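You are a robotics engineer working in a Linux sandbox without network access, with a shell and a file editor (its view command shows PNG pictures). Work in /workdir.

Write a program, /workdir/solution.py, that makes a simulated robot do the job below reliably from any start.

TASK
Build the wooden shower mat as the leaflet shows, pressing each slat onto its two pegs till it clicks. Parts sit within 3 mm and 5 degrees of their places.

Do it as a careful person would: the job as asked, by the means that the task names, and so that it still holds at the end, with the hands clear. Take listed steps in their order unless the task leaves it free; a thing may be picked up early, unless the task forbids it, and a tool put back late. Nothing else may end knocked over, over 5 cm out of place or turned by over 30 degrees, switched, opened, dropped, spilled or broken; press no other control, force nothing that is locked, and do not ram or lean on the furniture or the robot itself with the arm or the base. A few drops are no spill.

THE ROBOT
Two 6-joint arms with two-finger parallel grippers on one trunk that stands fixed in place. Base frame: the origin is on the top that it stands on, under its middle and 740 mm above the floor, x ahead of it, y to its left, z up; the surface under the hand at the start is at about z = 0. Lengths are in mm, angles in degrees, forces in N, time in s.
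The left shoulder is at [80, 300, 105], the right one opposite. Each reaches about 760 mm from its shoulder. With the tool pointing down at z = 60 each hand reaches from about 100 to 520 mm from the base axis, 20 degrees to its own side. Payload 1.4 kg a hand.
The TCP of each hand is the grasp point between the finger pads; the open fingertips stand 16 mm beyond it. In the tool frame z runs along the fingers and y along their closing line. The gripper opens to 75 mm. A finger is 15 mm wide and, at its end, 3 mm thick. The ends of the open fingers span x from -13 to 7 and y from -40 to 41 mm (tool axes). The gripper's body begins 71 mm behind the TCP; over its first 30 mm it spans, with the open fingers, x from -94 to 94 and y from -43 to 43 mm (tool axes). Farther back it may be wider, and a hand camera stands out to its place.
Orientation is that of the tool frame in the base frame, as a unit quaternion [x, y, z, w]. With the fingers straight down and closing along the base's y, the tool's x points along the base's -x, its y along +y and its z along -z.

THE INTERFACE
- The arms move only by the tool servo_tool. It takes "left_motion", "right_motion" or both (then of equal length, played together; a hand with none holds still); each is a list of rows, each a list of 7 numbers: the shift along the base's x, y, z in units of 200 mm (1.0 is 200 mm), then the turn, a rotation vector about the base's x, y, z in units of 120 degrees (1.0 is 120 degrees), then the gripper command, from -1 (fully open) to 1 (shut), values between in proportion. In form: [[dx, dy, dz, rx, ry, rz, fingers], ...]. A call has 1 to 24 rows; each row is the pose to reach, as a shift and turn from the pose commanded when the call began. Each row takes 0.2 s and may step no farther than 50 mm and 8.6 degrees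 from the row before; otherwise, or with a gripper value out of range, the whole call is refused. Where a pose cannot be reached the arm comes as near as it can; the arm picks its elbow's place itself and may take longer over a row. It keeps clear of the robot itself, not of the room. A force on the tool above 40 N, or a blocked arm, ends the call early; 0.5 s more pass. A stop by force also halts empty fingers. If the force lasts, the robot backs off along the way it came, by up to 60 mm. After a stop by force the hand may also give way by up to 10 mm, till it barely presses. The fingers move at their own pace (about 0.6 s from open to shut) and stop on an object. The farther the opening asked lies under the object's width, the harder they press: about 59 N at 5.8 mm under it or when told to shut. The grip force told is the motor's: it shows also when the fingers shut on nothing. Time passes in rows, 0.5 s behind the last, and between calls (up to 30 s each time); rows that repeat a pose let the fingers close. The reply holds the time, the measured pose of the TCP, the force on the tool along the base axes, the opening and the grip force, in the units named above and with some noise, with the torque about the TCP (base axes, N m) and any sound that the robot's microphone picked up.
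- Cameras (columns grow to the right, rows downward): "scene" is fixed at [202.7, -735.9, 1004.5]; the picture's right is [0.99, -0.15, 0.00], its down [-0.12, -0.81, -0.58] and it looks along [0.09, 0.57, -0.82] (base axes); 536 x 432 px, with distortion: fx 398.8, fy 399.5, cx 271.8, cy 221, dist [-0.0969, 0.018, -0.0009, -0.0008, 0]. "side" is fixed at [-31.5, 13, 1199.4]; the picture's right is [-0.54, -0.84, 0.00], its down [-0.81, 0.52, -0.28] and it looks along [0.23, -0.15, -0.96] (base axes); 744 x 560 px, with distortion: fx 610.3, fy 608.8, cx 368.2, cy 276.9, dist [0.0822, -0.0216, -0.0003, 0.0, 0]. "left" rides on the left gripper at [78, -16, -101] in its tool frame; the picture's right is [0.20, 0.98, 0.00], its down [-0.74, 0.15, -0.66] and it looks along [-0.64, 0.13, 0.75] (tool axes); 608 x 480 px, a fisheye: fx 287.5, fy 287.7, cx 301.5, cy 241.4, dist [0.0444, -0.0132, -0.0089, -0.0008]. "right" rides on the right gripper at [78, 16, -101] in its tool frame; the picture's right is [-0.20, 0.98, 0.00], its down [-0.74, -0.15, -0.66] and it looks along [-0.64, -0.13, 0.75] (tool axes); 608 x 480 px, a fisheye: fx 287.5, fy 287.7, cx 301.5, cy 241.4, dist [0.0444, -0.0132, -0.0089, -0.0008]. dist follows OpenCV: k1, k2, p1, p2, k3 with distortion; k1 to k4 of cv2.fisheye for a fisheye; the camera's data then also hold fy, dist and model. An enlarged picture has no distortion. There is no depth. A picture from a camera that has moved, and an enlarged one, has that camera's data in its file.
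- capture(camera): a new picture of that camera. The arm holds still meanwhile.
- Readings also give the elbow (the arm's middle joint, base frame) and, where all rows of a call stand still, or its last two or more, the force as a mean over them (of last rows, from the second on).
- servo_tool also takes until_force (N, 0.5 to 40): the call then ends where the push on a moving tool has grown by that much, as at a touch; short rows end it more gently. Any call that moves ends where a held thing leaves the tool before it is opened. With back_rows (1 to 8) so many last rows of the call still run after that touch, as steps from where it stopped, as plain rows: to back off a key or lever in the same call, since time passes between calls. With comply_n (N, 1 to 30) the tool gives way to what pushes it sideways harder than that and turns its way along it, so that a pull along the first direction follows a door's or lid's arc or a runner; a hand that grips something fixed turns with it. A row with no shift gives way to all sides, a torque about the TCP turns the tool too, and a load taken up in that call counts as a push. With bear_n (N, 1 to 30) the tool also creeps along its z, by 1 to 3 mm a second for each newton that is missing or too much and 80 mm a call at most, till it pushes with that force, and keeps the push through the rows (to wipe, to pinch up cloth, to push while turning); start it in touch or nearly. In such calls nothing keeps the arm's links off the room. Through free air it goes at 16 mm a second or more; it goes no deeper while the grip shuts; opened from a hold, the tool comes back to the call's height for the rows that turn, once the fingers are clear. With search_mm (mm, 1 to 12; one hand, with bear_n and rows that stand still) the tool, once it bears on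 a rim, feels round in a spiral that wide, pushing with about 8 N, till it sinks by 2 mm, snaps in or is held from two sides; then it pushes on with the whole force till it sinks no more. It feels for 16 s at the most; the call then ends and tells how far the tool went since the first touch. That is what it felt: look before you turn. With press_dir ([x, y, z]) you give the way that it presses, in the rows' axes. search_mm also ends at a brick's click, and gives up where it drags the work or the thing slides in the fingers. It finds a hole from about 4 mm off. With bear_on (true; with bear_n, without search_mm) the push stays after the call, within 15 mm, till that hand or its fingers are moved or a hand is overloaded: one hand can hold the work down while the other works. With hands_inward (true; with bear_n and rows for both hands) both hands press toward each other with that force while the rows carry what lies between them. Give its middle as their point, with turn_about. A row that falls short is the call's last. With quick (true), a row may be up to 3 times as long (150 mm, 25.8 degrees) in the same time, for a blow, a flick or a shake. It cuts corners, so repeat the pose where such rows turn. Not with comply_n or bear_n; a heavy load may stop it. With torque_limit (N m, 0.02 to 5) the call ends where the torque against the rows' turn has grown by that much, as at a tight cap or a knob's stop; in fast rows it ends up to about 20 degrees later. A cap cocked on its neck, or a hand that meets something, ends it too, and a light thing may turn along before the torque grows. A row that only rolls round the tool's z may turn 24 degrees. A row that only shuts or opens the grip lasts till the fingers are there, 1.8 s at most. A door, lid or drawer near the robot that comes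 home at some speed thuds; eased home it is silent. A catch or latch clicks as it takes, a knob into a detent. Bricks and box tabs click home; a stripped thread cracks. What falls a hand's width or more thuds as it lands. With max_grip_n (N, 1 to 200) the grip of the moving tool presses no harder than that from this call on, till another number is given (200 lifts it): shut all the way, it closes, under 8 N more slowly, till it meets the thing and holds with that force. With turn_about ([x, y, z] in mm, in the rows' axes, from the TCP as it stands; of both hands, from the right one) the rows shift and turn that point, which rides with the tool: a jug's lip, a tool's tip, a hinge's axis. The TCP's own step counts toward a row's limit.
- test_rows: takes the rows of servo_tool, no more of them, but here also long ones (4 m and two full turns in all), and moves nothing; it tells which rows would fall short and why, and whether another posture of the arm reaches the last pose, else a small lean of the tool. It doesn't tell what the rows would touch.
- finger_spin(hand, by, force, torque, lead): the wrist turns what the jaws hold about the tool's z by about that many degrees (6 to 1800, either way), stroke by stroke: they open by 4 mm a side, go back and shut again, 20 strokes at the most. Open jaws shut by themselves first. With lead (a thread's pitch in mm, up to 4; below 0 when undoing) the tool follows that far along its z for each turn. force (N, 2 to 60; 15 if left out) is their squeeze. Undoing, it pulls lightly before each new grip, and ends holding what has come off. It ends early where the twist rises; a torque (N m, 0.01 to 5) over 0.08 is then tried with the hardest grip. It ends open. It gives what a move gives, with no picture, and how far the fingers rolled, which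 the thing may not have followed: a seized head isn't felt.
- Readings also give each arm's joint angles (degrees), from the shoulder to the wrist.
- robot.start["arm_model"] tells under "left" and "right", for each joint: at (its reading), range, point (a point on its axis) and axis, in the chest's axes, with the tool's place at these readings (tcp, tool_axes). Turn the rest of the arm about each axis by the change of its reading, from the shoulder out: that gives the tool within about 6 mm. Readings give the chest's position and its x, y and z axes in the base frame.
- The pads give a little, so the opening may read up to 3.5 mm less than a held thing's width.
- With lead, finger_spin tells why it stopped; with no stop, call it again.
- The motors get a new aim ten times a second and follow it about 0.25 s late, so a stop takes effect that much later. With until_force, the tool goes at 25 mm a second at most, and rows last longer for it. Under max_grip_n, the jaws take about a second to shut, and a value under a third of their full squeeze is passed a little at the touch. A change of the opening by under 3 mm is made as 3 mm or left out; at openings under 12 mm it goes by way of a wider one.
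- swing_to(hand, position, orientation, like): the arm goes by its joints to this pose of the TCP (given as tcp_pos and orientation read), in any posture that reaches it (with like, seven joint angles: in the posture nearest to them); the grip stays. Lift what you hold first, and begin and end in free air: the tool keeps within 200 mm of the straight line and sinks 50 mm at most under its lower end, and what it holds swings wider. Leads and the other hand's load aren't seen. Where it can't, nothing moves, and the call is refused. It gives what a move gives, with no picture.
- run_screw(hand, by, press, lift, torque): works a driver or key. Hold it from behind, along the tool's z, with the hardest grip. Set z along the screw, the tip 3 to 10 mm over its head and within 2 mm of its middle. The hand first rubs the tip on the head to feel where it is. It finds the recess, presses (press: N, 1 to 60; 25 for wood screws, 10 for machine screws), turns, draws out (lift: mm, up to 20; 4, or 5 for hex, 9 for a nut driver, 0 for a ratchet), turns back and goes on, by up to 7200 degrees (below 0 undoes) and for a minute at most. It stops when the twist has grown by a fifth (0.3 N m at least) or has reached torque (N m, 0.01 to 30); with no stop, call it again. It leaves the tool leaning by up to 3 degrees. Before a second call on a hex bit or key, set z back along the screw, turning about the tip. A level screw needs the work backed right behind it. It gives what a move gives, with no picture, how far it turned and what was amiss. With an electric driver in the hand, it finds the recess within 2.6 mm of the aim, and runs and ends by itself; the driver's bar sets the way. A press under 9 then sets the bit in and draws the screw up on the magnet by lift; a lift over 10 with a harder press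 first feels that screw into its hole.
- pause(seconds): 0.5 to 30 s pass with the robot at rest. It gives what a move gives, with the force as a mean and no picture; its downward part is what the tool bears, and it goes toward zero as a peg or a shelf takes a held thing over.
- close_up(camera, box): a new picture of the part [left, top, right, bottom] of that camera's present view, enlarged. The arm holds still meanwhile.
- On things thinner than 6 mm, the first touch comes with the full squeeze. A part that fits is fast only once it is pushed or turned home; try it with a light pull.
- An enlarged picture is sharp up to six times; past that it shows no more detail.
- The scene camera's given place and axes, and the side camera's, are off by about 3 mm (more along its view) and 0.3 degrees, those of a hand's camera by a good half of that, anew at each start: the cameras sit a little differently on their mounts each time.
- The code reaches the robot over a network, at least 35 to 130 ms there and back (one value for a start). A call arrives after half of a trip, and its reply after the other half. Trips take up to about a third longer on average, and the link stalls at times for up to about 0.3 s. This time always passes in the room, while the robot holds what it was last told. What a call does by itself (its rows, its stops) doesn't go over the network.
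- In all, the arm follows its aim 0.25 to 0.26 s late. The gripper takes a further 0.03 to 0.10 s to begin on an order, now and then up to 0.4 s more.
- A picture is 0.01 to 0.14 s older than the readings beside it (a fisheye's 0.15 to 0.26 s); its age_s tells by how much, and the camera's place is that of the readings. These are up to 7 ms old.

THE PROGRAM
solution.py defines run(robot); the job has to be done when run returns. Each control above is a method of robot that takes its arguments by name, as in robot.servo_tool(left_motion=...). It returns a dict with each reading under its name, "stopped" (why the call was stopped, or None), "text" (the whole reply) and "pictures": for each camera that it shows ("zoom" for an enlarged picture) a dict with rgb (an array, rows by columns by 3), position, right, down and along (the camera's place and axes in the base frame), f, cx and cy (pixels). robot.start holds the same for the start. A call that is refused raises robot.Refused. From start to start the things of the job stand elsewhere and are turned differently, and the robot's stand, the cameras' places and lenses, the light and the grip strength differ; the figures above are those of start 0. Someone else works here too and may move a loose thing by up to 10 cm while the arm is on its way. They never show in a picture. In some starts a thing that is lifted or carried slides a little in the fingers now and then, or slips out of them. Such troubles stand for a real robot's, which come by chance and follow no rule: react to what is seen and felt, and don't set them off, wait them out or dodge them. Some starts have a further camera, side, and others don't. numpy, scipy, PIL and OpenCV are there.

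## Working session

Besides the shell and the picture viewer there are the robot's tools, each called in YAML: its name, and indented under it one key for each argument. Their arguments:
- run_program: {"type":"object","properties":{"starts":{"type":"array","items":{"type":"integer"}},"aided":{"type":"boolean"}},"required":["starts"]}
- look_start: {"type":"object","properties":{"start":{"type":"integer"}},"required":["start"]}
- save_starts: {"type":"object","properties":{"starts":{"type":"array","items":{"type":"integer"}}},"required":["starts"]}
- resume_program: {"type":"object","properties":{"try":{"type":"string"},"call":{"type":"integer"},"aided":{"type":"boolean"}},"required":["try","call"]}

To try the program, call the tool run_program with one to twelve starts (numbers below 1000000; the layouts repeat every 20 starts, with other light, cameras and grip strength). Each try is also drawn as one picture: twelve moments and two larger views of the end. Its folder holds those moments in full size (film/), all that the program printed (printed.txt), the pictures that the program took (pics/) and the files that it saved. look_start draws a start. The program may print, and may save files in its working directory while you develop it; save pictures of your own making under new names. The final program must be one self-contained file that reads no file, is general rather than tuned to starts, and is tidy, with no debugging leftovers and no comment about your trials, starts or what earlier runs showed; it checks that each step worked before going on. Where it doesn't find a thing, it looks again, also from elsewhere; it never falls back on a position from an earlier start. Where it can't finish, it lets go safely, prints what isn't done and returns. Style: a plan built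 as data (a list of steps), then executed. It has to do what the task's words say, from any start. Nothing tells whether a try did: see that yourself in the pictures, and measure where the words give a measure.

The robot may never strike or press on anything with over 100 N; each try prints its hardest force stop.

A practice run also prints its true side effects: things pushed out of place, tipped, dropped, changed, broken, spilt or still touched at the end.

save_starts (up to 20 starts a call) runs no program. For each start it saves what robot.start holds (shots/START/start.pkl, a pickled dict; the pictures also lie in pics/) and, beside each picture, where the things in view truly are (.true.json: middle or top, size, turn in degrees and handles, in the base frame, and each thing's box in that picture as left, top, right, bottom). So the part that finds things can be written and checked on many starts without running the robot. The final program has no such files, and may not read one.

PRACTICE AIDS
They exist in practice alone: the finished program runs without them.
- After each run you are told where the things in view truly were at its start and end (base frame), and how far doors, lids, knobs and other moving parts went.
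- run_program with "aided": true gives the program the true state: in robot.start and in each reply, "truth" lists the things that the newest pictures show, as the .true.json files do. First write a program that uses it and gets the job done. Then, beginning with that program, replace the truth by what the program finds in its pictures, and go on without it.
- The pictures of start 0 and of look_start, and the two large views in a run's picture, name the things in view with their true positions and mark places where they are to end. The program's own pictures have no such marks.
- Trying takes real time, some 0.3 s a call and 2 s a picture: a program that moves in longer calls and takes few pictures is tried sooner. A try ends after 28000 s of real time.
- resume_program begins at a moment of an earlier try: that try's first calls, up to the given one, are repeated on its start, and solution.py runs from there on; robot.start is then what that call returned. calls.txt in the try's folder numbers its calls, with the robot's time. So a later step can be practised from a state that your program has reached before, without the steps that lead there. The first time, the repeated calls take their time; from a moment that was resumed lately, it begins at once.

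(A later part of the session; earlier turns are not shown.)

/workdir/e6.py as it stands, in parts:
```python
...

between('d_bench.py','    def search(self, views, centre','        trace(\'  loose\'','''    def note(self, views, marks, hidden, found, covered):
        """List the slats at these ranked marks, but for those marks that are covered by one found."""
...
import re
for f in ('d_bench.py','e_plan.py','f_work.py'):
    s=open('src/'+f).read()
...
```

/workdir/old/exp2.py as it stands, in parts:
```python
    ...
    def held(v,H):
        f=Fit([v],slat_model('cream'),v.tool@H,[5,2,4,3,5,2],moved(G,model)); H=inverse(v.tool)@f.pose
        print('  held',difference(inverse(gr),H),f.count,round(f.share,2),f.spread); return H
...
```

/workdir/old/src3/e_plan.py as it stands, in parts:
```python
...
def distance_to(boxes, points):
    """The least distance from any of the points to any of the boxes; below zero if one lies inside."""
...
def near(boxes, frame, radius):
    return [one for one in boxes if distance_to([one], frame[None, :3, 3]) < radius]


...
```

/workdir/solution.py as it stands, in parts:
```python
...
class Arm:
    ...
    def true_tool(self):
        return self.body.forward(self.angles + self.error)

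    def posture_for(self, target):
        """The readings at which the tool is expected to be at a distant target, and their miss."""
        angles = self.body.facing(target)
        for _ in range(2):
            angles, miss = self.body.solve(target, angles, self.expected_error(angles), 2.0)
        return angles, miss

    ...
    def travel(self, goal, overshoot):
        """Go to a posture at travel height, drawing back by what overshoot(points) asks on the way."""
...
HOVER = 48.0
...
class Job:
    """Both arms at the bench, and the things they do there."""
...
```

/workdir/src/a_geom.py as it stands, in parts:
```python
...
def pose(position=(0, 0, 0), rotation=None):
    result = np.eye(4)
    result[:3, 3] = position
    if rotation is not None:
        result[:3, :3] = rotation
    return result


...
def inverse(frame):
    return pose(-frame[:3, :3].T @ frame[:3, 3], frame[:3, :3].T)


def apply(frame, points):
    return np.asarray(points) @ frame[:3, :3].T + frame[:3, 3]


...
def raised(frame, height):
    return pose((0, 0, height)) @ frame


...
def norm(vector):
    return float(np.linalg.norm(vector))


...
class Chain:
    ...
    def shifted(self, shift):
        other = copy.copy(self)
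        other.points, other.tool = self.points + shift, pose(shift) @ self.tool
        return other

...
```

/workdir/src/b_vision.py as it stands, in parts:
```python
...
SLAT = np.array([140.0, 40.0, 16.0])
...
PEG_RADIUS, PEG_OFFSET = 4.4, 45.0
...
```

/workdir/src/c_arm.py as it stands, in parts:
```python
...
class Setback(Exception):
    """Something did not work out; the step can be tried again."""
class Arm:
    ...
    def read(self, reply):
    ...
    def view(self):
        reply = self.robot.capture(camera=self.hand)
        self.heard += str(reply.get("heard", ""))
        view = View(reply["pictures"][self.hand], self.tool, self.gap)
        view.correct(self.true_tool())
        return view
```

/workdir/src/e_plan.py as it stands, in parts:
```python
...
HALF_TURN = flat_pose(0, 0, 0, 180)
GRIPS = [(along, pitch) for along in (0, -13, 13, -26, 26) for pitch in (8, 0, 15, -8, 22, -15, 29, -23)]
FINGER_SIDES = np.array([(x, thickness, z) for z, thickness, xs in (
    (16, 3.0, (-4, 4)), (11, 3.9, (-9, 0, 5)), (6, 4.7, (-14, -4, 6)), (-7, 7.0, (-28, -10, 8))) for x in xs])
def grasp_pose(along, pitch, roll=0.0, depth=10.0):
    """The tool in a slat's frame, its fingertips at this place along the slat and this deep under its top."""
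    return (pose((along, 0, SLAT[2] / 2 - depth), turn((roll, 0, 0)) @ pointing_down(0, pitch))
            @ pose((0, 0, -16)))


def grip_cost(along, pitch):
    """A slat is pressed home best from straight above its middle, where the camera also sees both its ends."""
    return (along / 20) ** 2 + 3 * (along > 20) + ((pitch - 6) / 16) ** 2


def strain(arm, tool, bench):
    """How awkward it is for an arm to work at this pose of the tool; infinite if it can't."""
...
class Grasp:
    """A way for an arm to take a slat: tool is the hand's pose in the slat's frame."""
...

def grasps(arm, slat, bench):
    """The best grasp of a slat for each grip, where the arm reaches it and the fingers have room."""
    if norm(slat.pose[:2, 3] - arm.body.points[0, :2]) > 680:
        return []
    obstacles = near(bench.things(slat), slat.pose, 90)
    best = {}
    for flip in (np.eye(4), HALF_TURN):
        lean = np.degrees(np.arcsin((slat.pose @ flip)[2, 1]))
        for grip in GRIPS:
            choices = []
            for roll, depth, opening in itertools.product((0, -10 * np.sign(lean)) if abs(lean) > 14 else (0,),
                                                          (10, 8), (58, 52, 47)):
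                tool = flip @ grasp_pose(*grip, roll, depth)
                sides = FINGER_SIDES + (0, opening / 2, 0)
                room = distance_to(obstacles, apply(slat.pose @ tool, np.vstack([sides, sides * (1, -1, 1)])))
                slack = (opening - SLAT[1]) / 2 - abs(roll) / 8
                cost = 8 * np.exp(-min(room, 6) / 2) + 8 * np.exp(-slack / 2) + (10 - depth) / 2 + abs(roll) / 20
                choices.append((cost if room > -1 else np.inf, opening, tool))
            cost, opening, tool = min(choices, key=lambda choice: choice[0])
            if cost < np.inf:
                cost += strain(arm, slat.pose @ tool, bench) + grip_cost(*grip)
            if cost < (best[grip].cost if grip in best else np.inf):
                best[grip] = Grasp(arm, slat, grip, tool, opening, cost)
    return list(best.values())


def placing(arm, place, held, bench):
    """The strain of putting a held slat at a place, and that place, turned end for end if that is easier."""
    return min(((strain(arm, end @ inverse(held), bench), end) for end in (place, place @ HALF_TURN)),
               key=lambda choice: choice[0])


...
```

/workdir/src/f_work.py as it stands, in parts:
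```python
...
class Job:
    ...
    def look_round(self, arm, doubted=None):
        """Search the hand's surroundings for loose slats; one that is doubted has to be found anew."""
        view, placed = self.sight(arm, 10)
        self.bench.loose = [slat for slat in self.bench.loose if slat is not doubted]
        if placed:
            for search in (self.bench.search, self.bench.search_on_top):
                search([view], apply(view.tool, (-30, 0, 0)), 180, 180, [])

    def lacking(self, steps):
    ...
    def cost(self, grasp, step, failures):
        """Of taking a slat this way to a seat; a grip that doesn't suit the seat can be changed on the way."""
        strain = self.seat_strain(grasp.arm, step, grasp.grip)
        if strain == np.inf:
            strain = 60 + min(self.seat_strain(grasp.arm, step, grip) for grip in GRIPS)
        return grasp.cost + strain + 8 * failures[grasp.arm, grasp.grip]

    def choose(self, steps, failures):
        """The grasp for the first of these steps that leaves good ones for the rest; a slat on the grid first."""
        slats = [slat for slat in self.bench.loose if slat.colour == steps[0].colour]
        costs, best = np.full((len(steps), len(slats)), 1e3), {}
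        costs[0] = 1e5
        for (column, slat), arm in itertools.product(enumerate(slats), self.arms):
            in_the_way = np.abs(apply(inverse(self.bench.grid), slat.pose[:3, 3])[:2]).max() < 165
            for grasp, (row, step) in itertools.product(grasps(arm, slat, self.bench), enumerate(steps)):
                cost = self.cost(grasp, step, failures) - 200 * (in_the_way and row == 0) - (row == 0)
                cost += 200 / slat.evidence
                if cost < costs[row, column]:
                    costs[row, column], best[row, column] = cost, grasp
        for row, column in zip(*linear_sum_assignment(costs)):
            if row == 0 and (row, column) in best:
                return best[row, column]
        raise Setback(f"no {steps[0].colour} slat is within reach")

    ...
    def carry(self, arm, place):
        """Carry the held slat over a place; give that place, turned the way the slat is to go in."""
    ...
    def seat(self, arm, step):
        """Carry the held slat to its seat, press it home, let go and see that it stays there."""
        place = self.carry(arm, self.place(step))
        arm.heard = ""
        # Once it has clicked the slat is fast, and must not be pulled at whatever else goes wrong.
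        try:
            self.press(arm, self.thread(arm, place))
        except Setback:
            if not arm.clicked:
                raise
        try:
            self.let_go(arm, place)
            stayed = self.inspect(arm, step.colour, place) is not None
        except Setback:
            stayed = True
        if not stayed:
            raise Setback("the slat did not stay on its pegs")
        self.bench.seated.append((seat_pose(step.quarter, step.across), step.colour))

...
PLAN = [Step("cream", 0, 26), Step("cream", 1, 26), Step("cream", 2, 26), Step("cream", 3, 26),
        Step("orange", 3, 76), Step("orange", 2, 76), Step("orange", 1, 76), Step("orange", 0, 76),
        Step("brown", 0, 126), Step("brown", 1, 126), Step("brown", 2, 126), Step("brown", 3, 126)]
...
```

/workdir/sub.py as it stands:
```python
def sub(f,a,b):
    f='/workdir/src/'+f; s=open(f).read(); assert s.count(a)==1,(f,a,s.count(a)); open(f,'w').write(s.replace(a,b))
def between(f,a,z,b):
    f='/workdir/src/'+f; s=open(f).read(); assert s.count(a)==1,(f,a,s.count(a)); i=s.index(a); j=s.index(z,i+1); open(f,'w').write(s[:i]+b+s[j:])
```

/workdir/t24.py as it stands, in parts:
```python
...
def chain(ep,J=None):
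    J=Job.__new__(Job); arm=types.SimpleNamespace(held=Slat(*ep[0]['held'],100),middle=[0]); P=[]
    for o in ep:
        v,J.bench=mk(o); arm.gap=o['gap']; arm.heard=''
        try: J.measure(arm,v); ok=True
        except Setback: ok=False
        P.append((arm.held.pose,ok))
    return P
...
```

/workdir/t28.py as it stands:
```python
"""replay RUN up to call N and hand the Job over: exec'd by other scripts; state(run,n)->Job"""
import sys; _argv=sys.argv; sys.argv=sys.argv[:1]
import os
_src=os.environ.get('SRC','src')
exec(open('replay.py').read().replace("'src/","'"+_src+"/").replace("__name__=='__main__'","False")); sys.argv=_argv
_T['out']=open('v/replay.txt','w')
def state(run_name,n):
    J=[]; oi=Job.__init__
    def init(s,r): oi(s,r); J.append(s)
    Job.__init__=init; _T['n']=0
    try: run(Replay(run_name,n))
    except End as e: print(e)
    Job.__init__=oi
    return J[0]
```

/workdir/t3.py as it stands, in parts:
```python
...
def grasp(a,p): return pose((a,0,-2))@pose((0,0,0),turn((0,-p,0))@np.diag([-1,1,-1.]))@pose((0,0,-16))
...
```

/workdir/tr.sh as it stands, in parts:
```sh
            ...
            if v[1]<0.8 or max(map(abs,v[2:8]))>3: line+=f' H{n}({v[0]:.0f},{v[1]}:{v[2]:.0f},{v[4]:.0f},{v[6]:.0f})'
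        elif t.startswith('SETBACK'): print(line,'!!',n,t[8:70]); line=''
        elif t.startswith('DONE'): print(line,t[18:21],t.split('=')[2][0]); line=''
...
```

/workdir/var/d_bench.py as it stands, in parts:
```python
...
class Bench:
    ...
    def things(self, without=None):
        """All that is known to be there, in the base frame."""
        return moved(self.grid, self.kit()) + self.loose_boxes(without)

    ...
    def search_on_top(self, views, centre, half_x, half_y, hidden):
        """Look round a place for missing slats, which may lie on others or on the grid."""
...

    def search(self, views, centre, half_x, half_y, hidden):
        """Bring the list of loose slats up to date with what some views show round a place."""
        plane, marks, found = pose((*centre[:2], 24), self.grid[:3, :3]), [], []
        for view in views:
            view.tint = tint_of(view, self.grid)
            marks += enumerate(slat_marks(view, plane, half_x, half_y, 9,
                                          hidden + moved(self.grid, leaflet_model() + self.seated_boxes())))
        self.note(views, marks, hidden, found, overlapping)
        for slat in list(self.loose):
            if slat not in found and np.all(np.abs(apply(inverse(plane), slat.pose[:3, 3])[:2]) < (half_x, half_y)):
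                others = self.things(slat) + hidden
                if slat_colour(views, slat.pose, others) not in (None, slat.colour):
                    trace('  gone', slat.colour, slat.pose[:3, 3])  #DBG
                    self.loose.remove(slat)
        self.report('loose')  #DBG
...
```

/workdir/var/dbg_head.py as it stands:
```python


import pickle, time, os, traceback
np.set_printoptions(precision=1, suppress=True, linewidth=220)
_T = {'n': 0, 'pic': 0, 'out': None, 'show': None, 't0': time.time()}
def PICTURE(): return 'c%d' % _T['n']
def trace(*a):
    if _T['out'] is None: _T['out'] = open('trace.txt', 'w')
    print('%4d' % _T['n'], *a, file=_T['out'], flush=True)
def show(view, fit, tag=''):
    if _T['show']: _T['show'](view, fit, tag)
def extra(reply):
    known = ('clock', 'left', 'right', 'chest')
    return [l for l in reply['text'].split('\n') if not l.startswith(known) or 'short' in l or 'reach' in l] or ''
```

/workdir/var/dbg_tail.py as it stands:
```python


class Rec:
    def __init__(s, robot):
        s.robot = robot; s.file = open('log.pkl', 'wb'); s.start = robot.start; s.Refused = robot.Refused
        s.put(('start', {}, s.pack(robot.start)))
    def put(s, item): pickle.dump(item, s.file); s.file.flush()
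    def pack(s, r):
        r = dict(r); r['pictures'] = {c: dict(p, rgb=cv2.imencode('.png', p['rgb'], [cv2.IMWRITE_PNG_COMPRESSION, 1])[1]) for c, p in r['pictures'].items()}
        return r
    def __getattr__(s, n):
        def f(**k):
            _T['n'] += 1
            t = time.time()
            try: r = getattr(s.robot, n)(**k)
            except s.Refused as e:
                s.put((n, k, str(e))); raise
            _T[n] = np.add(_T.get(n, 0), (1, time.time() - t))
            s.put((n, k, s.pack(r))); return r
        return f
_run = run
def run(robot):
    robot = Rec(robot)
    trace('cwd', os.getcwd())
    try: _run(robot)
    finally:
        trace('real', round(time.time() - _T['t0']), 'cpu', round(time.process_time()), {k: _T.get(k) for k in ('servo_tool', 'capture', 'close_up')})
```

View /workdir/v/a.png

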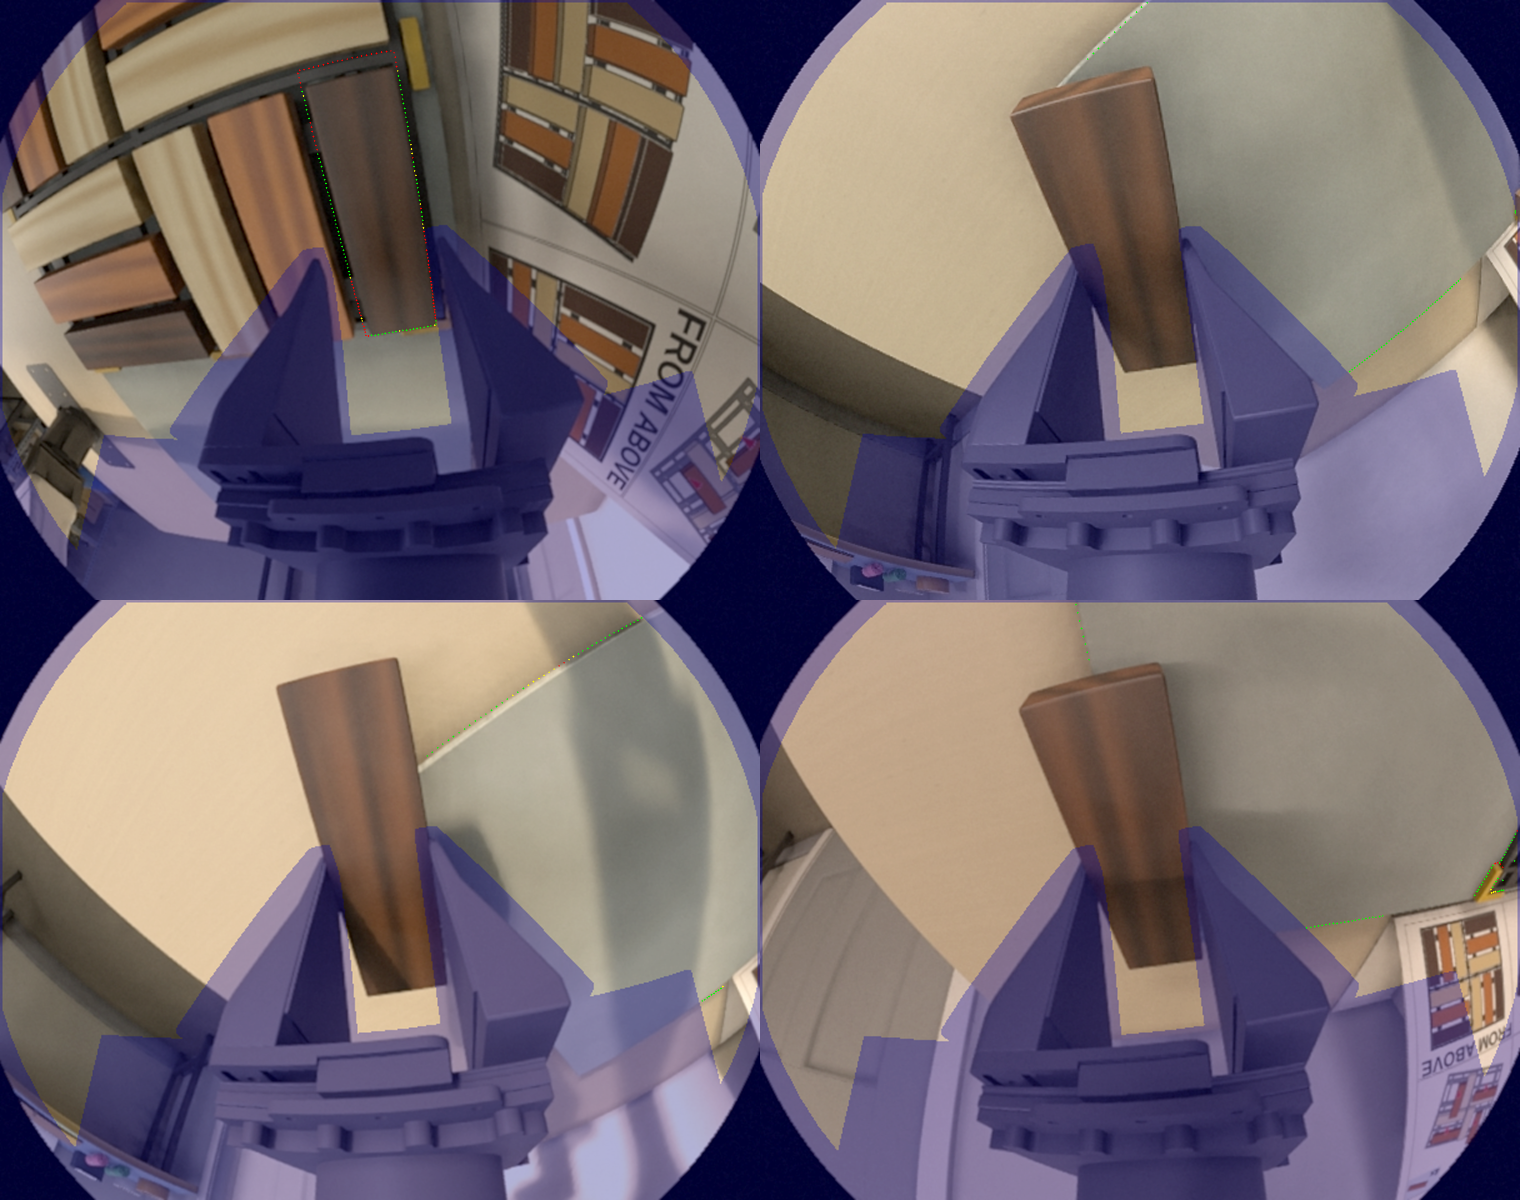

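```bash
cd /workdir && python - <<'P'
from sub import *
sub('e_plan.py','''FINGER_SIDES =''','''END_GRIPS = [(along, pitch) for along in (-42, 42, -56, 56) for pitch in (8, 29, -23)]      # only to move a slat by
FINGER_SIDES =''')
between('e_plan.py','def grasps(arm, slat, bench):','def placing(','''def rolls(arm, frame):
    """Leans about a slat's axis to try: none, back toward upright if it lies aslant, outward if it lies far off."""
    lean, outward = np.degrees(np.arcsin(frame[2, 1])), frame[:2, 3] - arm.body.points[0, :2]
    upright = [-10 * np.sign(lean)] if abs(lean) > 14 else []
    reaching = [roll * np.sign(outward @ frame[:2, 1]) for roll in (10, 15)] if norm(outward) > 450 else []
    return [0] + upright + reaching


def fingering(frame, grip, roll, obstacles):
    """The cost, the opening and the depth with which the fingers best get round a slat."""
    choices = []
    for depth, opening in itertools.product((10, 8), (58, 52, 47)):
        sides = FINGER_SIDES + (0, opening / 2, 0)
        points = apply(frame @ grasp_pose(*grip, roll, depth), np.vstack([sides, sides * (1, -1, 1)]))
        room, slack = distance_to(obstacles, points), (opening - SLAT[1]) / 2 - abs(roll) / 8
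        cost = 8 * np.exp(-min(room, 6) / 2) + 8 * np.exp(-slack / 2) + (10 - depth) / 2
        choices.append((cost if room > -1 else np.inf, opening, depth))
    return min(choices)


def grasps(arm, slat, bench):
    """The best grasp of a slat for each grip, where the arm reaches it and the fingers have room."""
    if norm(slat.pose[:2, 3] - arm.body.points[0, :2]) > 680:
        return []
    obstacles, best = near(bench.things(slat), slat.pose, 90), {}
    for flip in (np.eye(4), HALF_TURN):
        for roll, grip in itertools.product(rolls(arm, slat.pose @ flip), GRIPS + END_GRIPS):
            cost, least = grip_cost(*grip) + (roll / 6) ** 2, best[grip].cost if grip in best else np.inf
            if cost < least:
                cost += strain(arm, slat.pose @ flip @ grasp_pose(*grip, roll), bench)
            if cost < least:
                cramp, opening, depth = fingering(slat.pose @ flip, grip, roll, obstacles)
                if cost + cramp < least:
                    best[grip] = Grasp(arm, slat, grip, flip @ grasp_pose(*grip, roll, depth), opening, cost + cramp)
    return list(best.values())


''')
sub('f_work.py','''        strain = self.seat_strain(grasp.arm, step, grasp.grip)
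        if strain''','''        strain = self.seat_strain(grasp.arm, step, grasp.grip) if grasp.grip in GRIPS else np.inf
        if strain''')
sub('f_work.py','''            in_the_way = np.abs(apply(inverse(self.bench.grid), slat.pose[:3, 3])[:2]).max() < 165
''','''            x, y, z = apply(inverse(self.bench.grid), slat.pose[:3, 3])
            in_the_way = max(abs(x), abs(y)) < 165 or z > 26
''')
sub('f_work.py','''leaves good ones for the rest; a slat on the grid first."""''','''leaves good ones for the rest.

        A slat that lies on the grid or on other slats is taken first.
        """''')
sub('f_work.py','''        place = self.carry(arm, self.place(step))
''','''        if abs(apply(inverse(arm.held.pose), (0, 0, 16))[0]) > PEG_OFFSET - 9:
            raise Setback("the slat is held too near its end")
        place = self.carry(arm, self.place(step))
''')
sub('f_work.py','''        return grasp.cost + strain + 8 * failures[grasp.arm, grasp.grip]''','''        crosses_over = grasp.arm is not self.arms[step.quarter // 2]
        return grasp.cost + strain + 4 * crosses_over + 8 * failures[grasp.arm, grasp.grip]''')
sub('f_work.py','''            for search in (self.bench.search, self.bench.search_on_top):
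                search([view], apply(view.tool, (-30, 0, 0)), 180, 180, [])
''','''            area = [view], apply(view.tool, (-30, 0, 0)), 180, 180, []
            self.bench.search(*area, hints=[doubted.pose] if doubted else [])
            self.bench.search_on_top(*area)
''')
sub('d_bench.py','''    def search(self, views, centre, half_x, half_y, hidden):
        """Bring the list of loose slats up to date with what some views show round a place."""
        plane, marks, found = pose((*centre[:2], 24), self.grid[:3, :3]), [], []
''','''    def search(self, views, centre, half_x, half_y, hidden, hints=()):
        """Bring the list of loose slats up to date with what some views show round a place, and at hinted poses."""
        plane, marks, found = pose((*centre[:2], 24), self.grid[:3, :3]), [(np.inf, hint) for hint in hints], []
''')
P
cat t10.py; cat > t29.py <<'P'
exec(open('t28.py').read())
J=state('014_start55',12); B=J.bench; A=J.arms[0]
A.body=A.chain.shifted(np.array([-24.5,3,-1.4])); A.lessons=[(A.angles,None)]; A.errors=[np.array([-1,-.8,0,-4.8,-2.2,1.8])]
for s in B.loose:
    t=time.time(); G=sorted(grasps(A,s,B),key=lambda g:g.cost)
    print(s.colour,s.pose[:2,3],round(time.time()-t,1),len(G),[(g.grip,round(np.degrees(np.arcsin(g.tool[1,2]))),g.opening,round(g.cost,1)) for g in G[:4]])
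t=time.time(); g=J.choose(PLAN[:4],collections.Counter()); print(g.arm.hand,g.slat.pose[:2,3],g.grip,time.time()-t)
P
python t29.py | sed 's/np.float64//g'
```

```text
from dev import *
from summ import truth
import types
def world(i):
    st=pickle.load(open(f'shots/{i}/start.pkl','rb')); rb=types.SimpleNamespace(start=st)
    arms=[Arm(rb,h) for h in('left','right')]; B=Bench(); T=truth(i)
    B.grid=flat_pose(*[t for t in T if 'grid' in t['name']][0]['centre'][:2],0)
    for t in T:
        if 'slat' in t['name']:
            P=resting_poses(flat_pose(*t['centre'],t['yaw']),[moved(B.grid,board_model())])
            p=min(P,key=lambda p:abs(tilt_of(p)-t['tilt']))
            if abs(tilt_of(p)-t['tilt'])>4: print('  rest?',t['centre'],t['tilt'],[round(tilt_of(p)) for p in P])
            B.loose.append(Slat(t['name'].split()[0],p,100))
    return arms,B
if __name__=='__main__':
  for i in [int(a) for a in sys.argv[1:]] or range(20):
    arms,B=world(i); out=[]; t0=time.time()
    for colour,across in (('cream',26),('orange',76),('brown',126)):
        S=[s for s in B.loose if s.colour==colour]; C=np.full((4,4),1e3); best={}
        for A in arms:
            P=[{g:placing(A,B.grid@seat_pose(q,across),inverse(grasp_pose(*g)),B)[0] for g in GRIPS} for q in range(4)]
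            for k,s in enumerate(S):
                for g in grasps(A,s,B):
                    for q in range(4):
                        c=g.cost+P[q][g.grip]
                        if c<C[k,q]: C[k,q]=c; best[k,q]=g
        for k,q in sorted(zip(*linear_sum_assignment(C)),key=lambda x:x[1]):
            g=best.get((k,q)); out.append(f"{colour[0]}{q}:{g.arm.hand[0]}{g.grip[0]},{g.grip[1]},{g.opening}={C[k,q]:.0f}" if g else f"{colour[0]}{q}:NONE{S[k].pose[:2,3]}")
        B.loose=[s for s in B.loose if s.colour!=colour]
    print(i,' '.join(out),round(time.time()-t0),flush=True)
end
orange [525.8 403.8] 1.1 24 [((0, 22), 0, 58, (2.7)), ((-13, 15), 0, 58, (2.7)), ((-13, 22), 0, 58, (2.9)), ((0, 15), 0, 58, (3.2))]
orange [285.8 503.5] 0.2 40 [((0, 8), 0, 58, (1.1)), ((0, 0), 0, 58, (1.3)), ((-13, 8), 0, 58, (1.5)), ((13, 8), 0, 58, (1.5))]
cream [286.5 322.6] 0.3 46 [((0, 0), 0, 58, (1.1)), ((0, 8), 0, 58, (1.2)), ((13, 0), 0, 58, (1.5)), ((13, 8), 0, 58, (1.5))]
brown [450.2 322.5] 0.3 32 [((0, 8), 0, 58, (1.5)), ((0, 15), 0, 58, (1.7)), ((-13, 8), 0, 58, (1.8)), ((13, 8), 0, 58, (2.1))]
brown [287.  398.4] 0.3 46 [((0, 0), 0, 58, (1.1)), ((0, 8), 0, 58, (1.1)), ((13, 8), 0, 58, (1.5)), ((13, 0), 0, 58, (1.5))]
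cream [518.7 534.8] 1.4 43 [((-26, -8), -10, 58, (7.7)), ((-26, -15), -10, 58, (7.9)), ((0, -8), -10, 58, (8.3)), ((-13, -8), -10, 58, (8.5))]
orange [ 286.9 -107.9] 0.7 50 [((0, 22), 0, 52, (3.4)), ((-13, 22), 0, 58, (3.5)), ((13, 22), 0, 52, (3.9)), ((-13, 15), 0, 58, (4.2))]
orange [ 487.8 -257.5] 0.0 0 []
brown [ 450.1 -183.8] 3.6 0 []
brown [ 313.  -284.6] 2.9 0 []
cream [ 449.7 -108.1] 2.8 4 [((-42, 29), 0, 58, (10.8)), ((-56, 29), 0, 58, (13.3)), ((-26, 22), -9, 47, (19.4)), ((-13, 22), -9, 47, (23.1))]
cream [ 231.8 -177.5] 0.2 10 [((-26, 8), -15, 52, (15.0)), ((-42, -23), -9, 58, (15.1)), ((42, 29), -9, 58, (18.1)), ((-26, 15), -14, 52, (18.6))]
left [286.5 322.6] (0, 15) 7.935350656509399
```

```bash
cd /workdir && cat > src/dbg_drop.py <<'P'


_carry, _seat = Job.carry, Job.seat
_rng = np.random.default_rng(int(os.getcwd().split('start')[-1]) if 'start' in os.getcwd() else 0)
_tested = set()
def _seat_with_drop(self, arm, step):
    if step not in _tested:
        _tested.add(step)
        if _rng.random() < 0.4:
            end = placing(arm, self.place(step), arm.held.pose, self.bench)[1]
            goal = arm.posture_for(raised(end @ inverse(arm.held.pose), HOVER))[0]
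            f = min(_rng.uniform(0.1, 1.15), 1)
            arm.travel(arm.angles + f * (goal - arm.angles), self.bench.overshoot)
            trace('TESTDROP', round(f, 2), (arm.true_tool() @ arm.held.pose)[:3, 3])
            arm.held = None; arm.grip(48)
            raise Setback('test drop')
    _seat(self, arm, step)
Job.seat = _seat_with_drop
P
cat > build.sh <<'P'
#!/bin/bash
# build.sh -> dev build with tracing;  build.sh drop -> the same with test drops;  build.sh final -> tidy build
cd /workdir
if [ "$1" = final ]; then cat src/[a-z]_*.py | grep -v '#DBG' > solution.py
else cat src/a_geom.py src/dbg_head.py src/[b-z]_*.py $([ "$1" = drop ] && echo src/dbg_drop.py) src/dbg_tail.py > solution.py; fi
python -m py_compile solution.py && wc -l solution.py
P
python t20.py 15 && ./build.sh drop && rm -rf old/src7 && cp -r src old/src7; sed -i "s/        elif t.startswith('SETBACK')/        elif t.startswith('TESTDROP'): line+=' D'+t[9:].replace(' ',',').replace(',,',',')\n&/" tr.sh
```

```text
True 32
True 50
54
74
1643 solution.py
```

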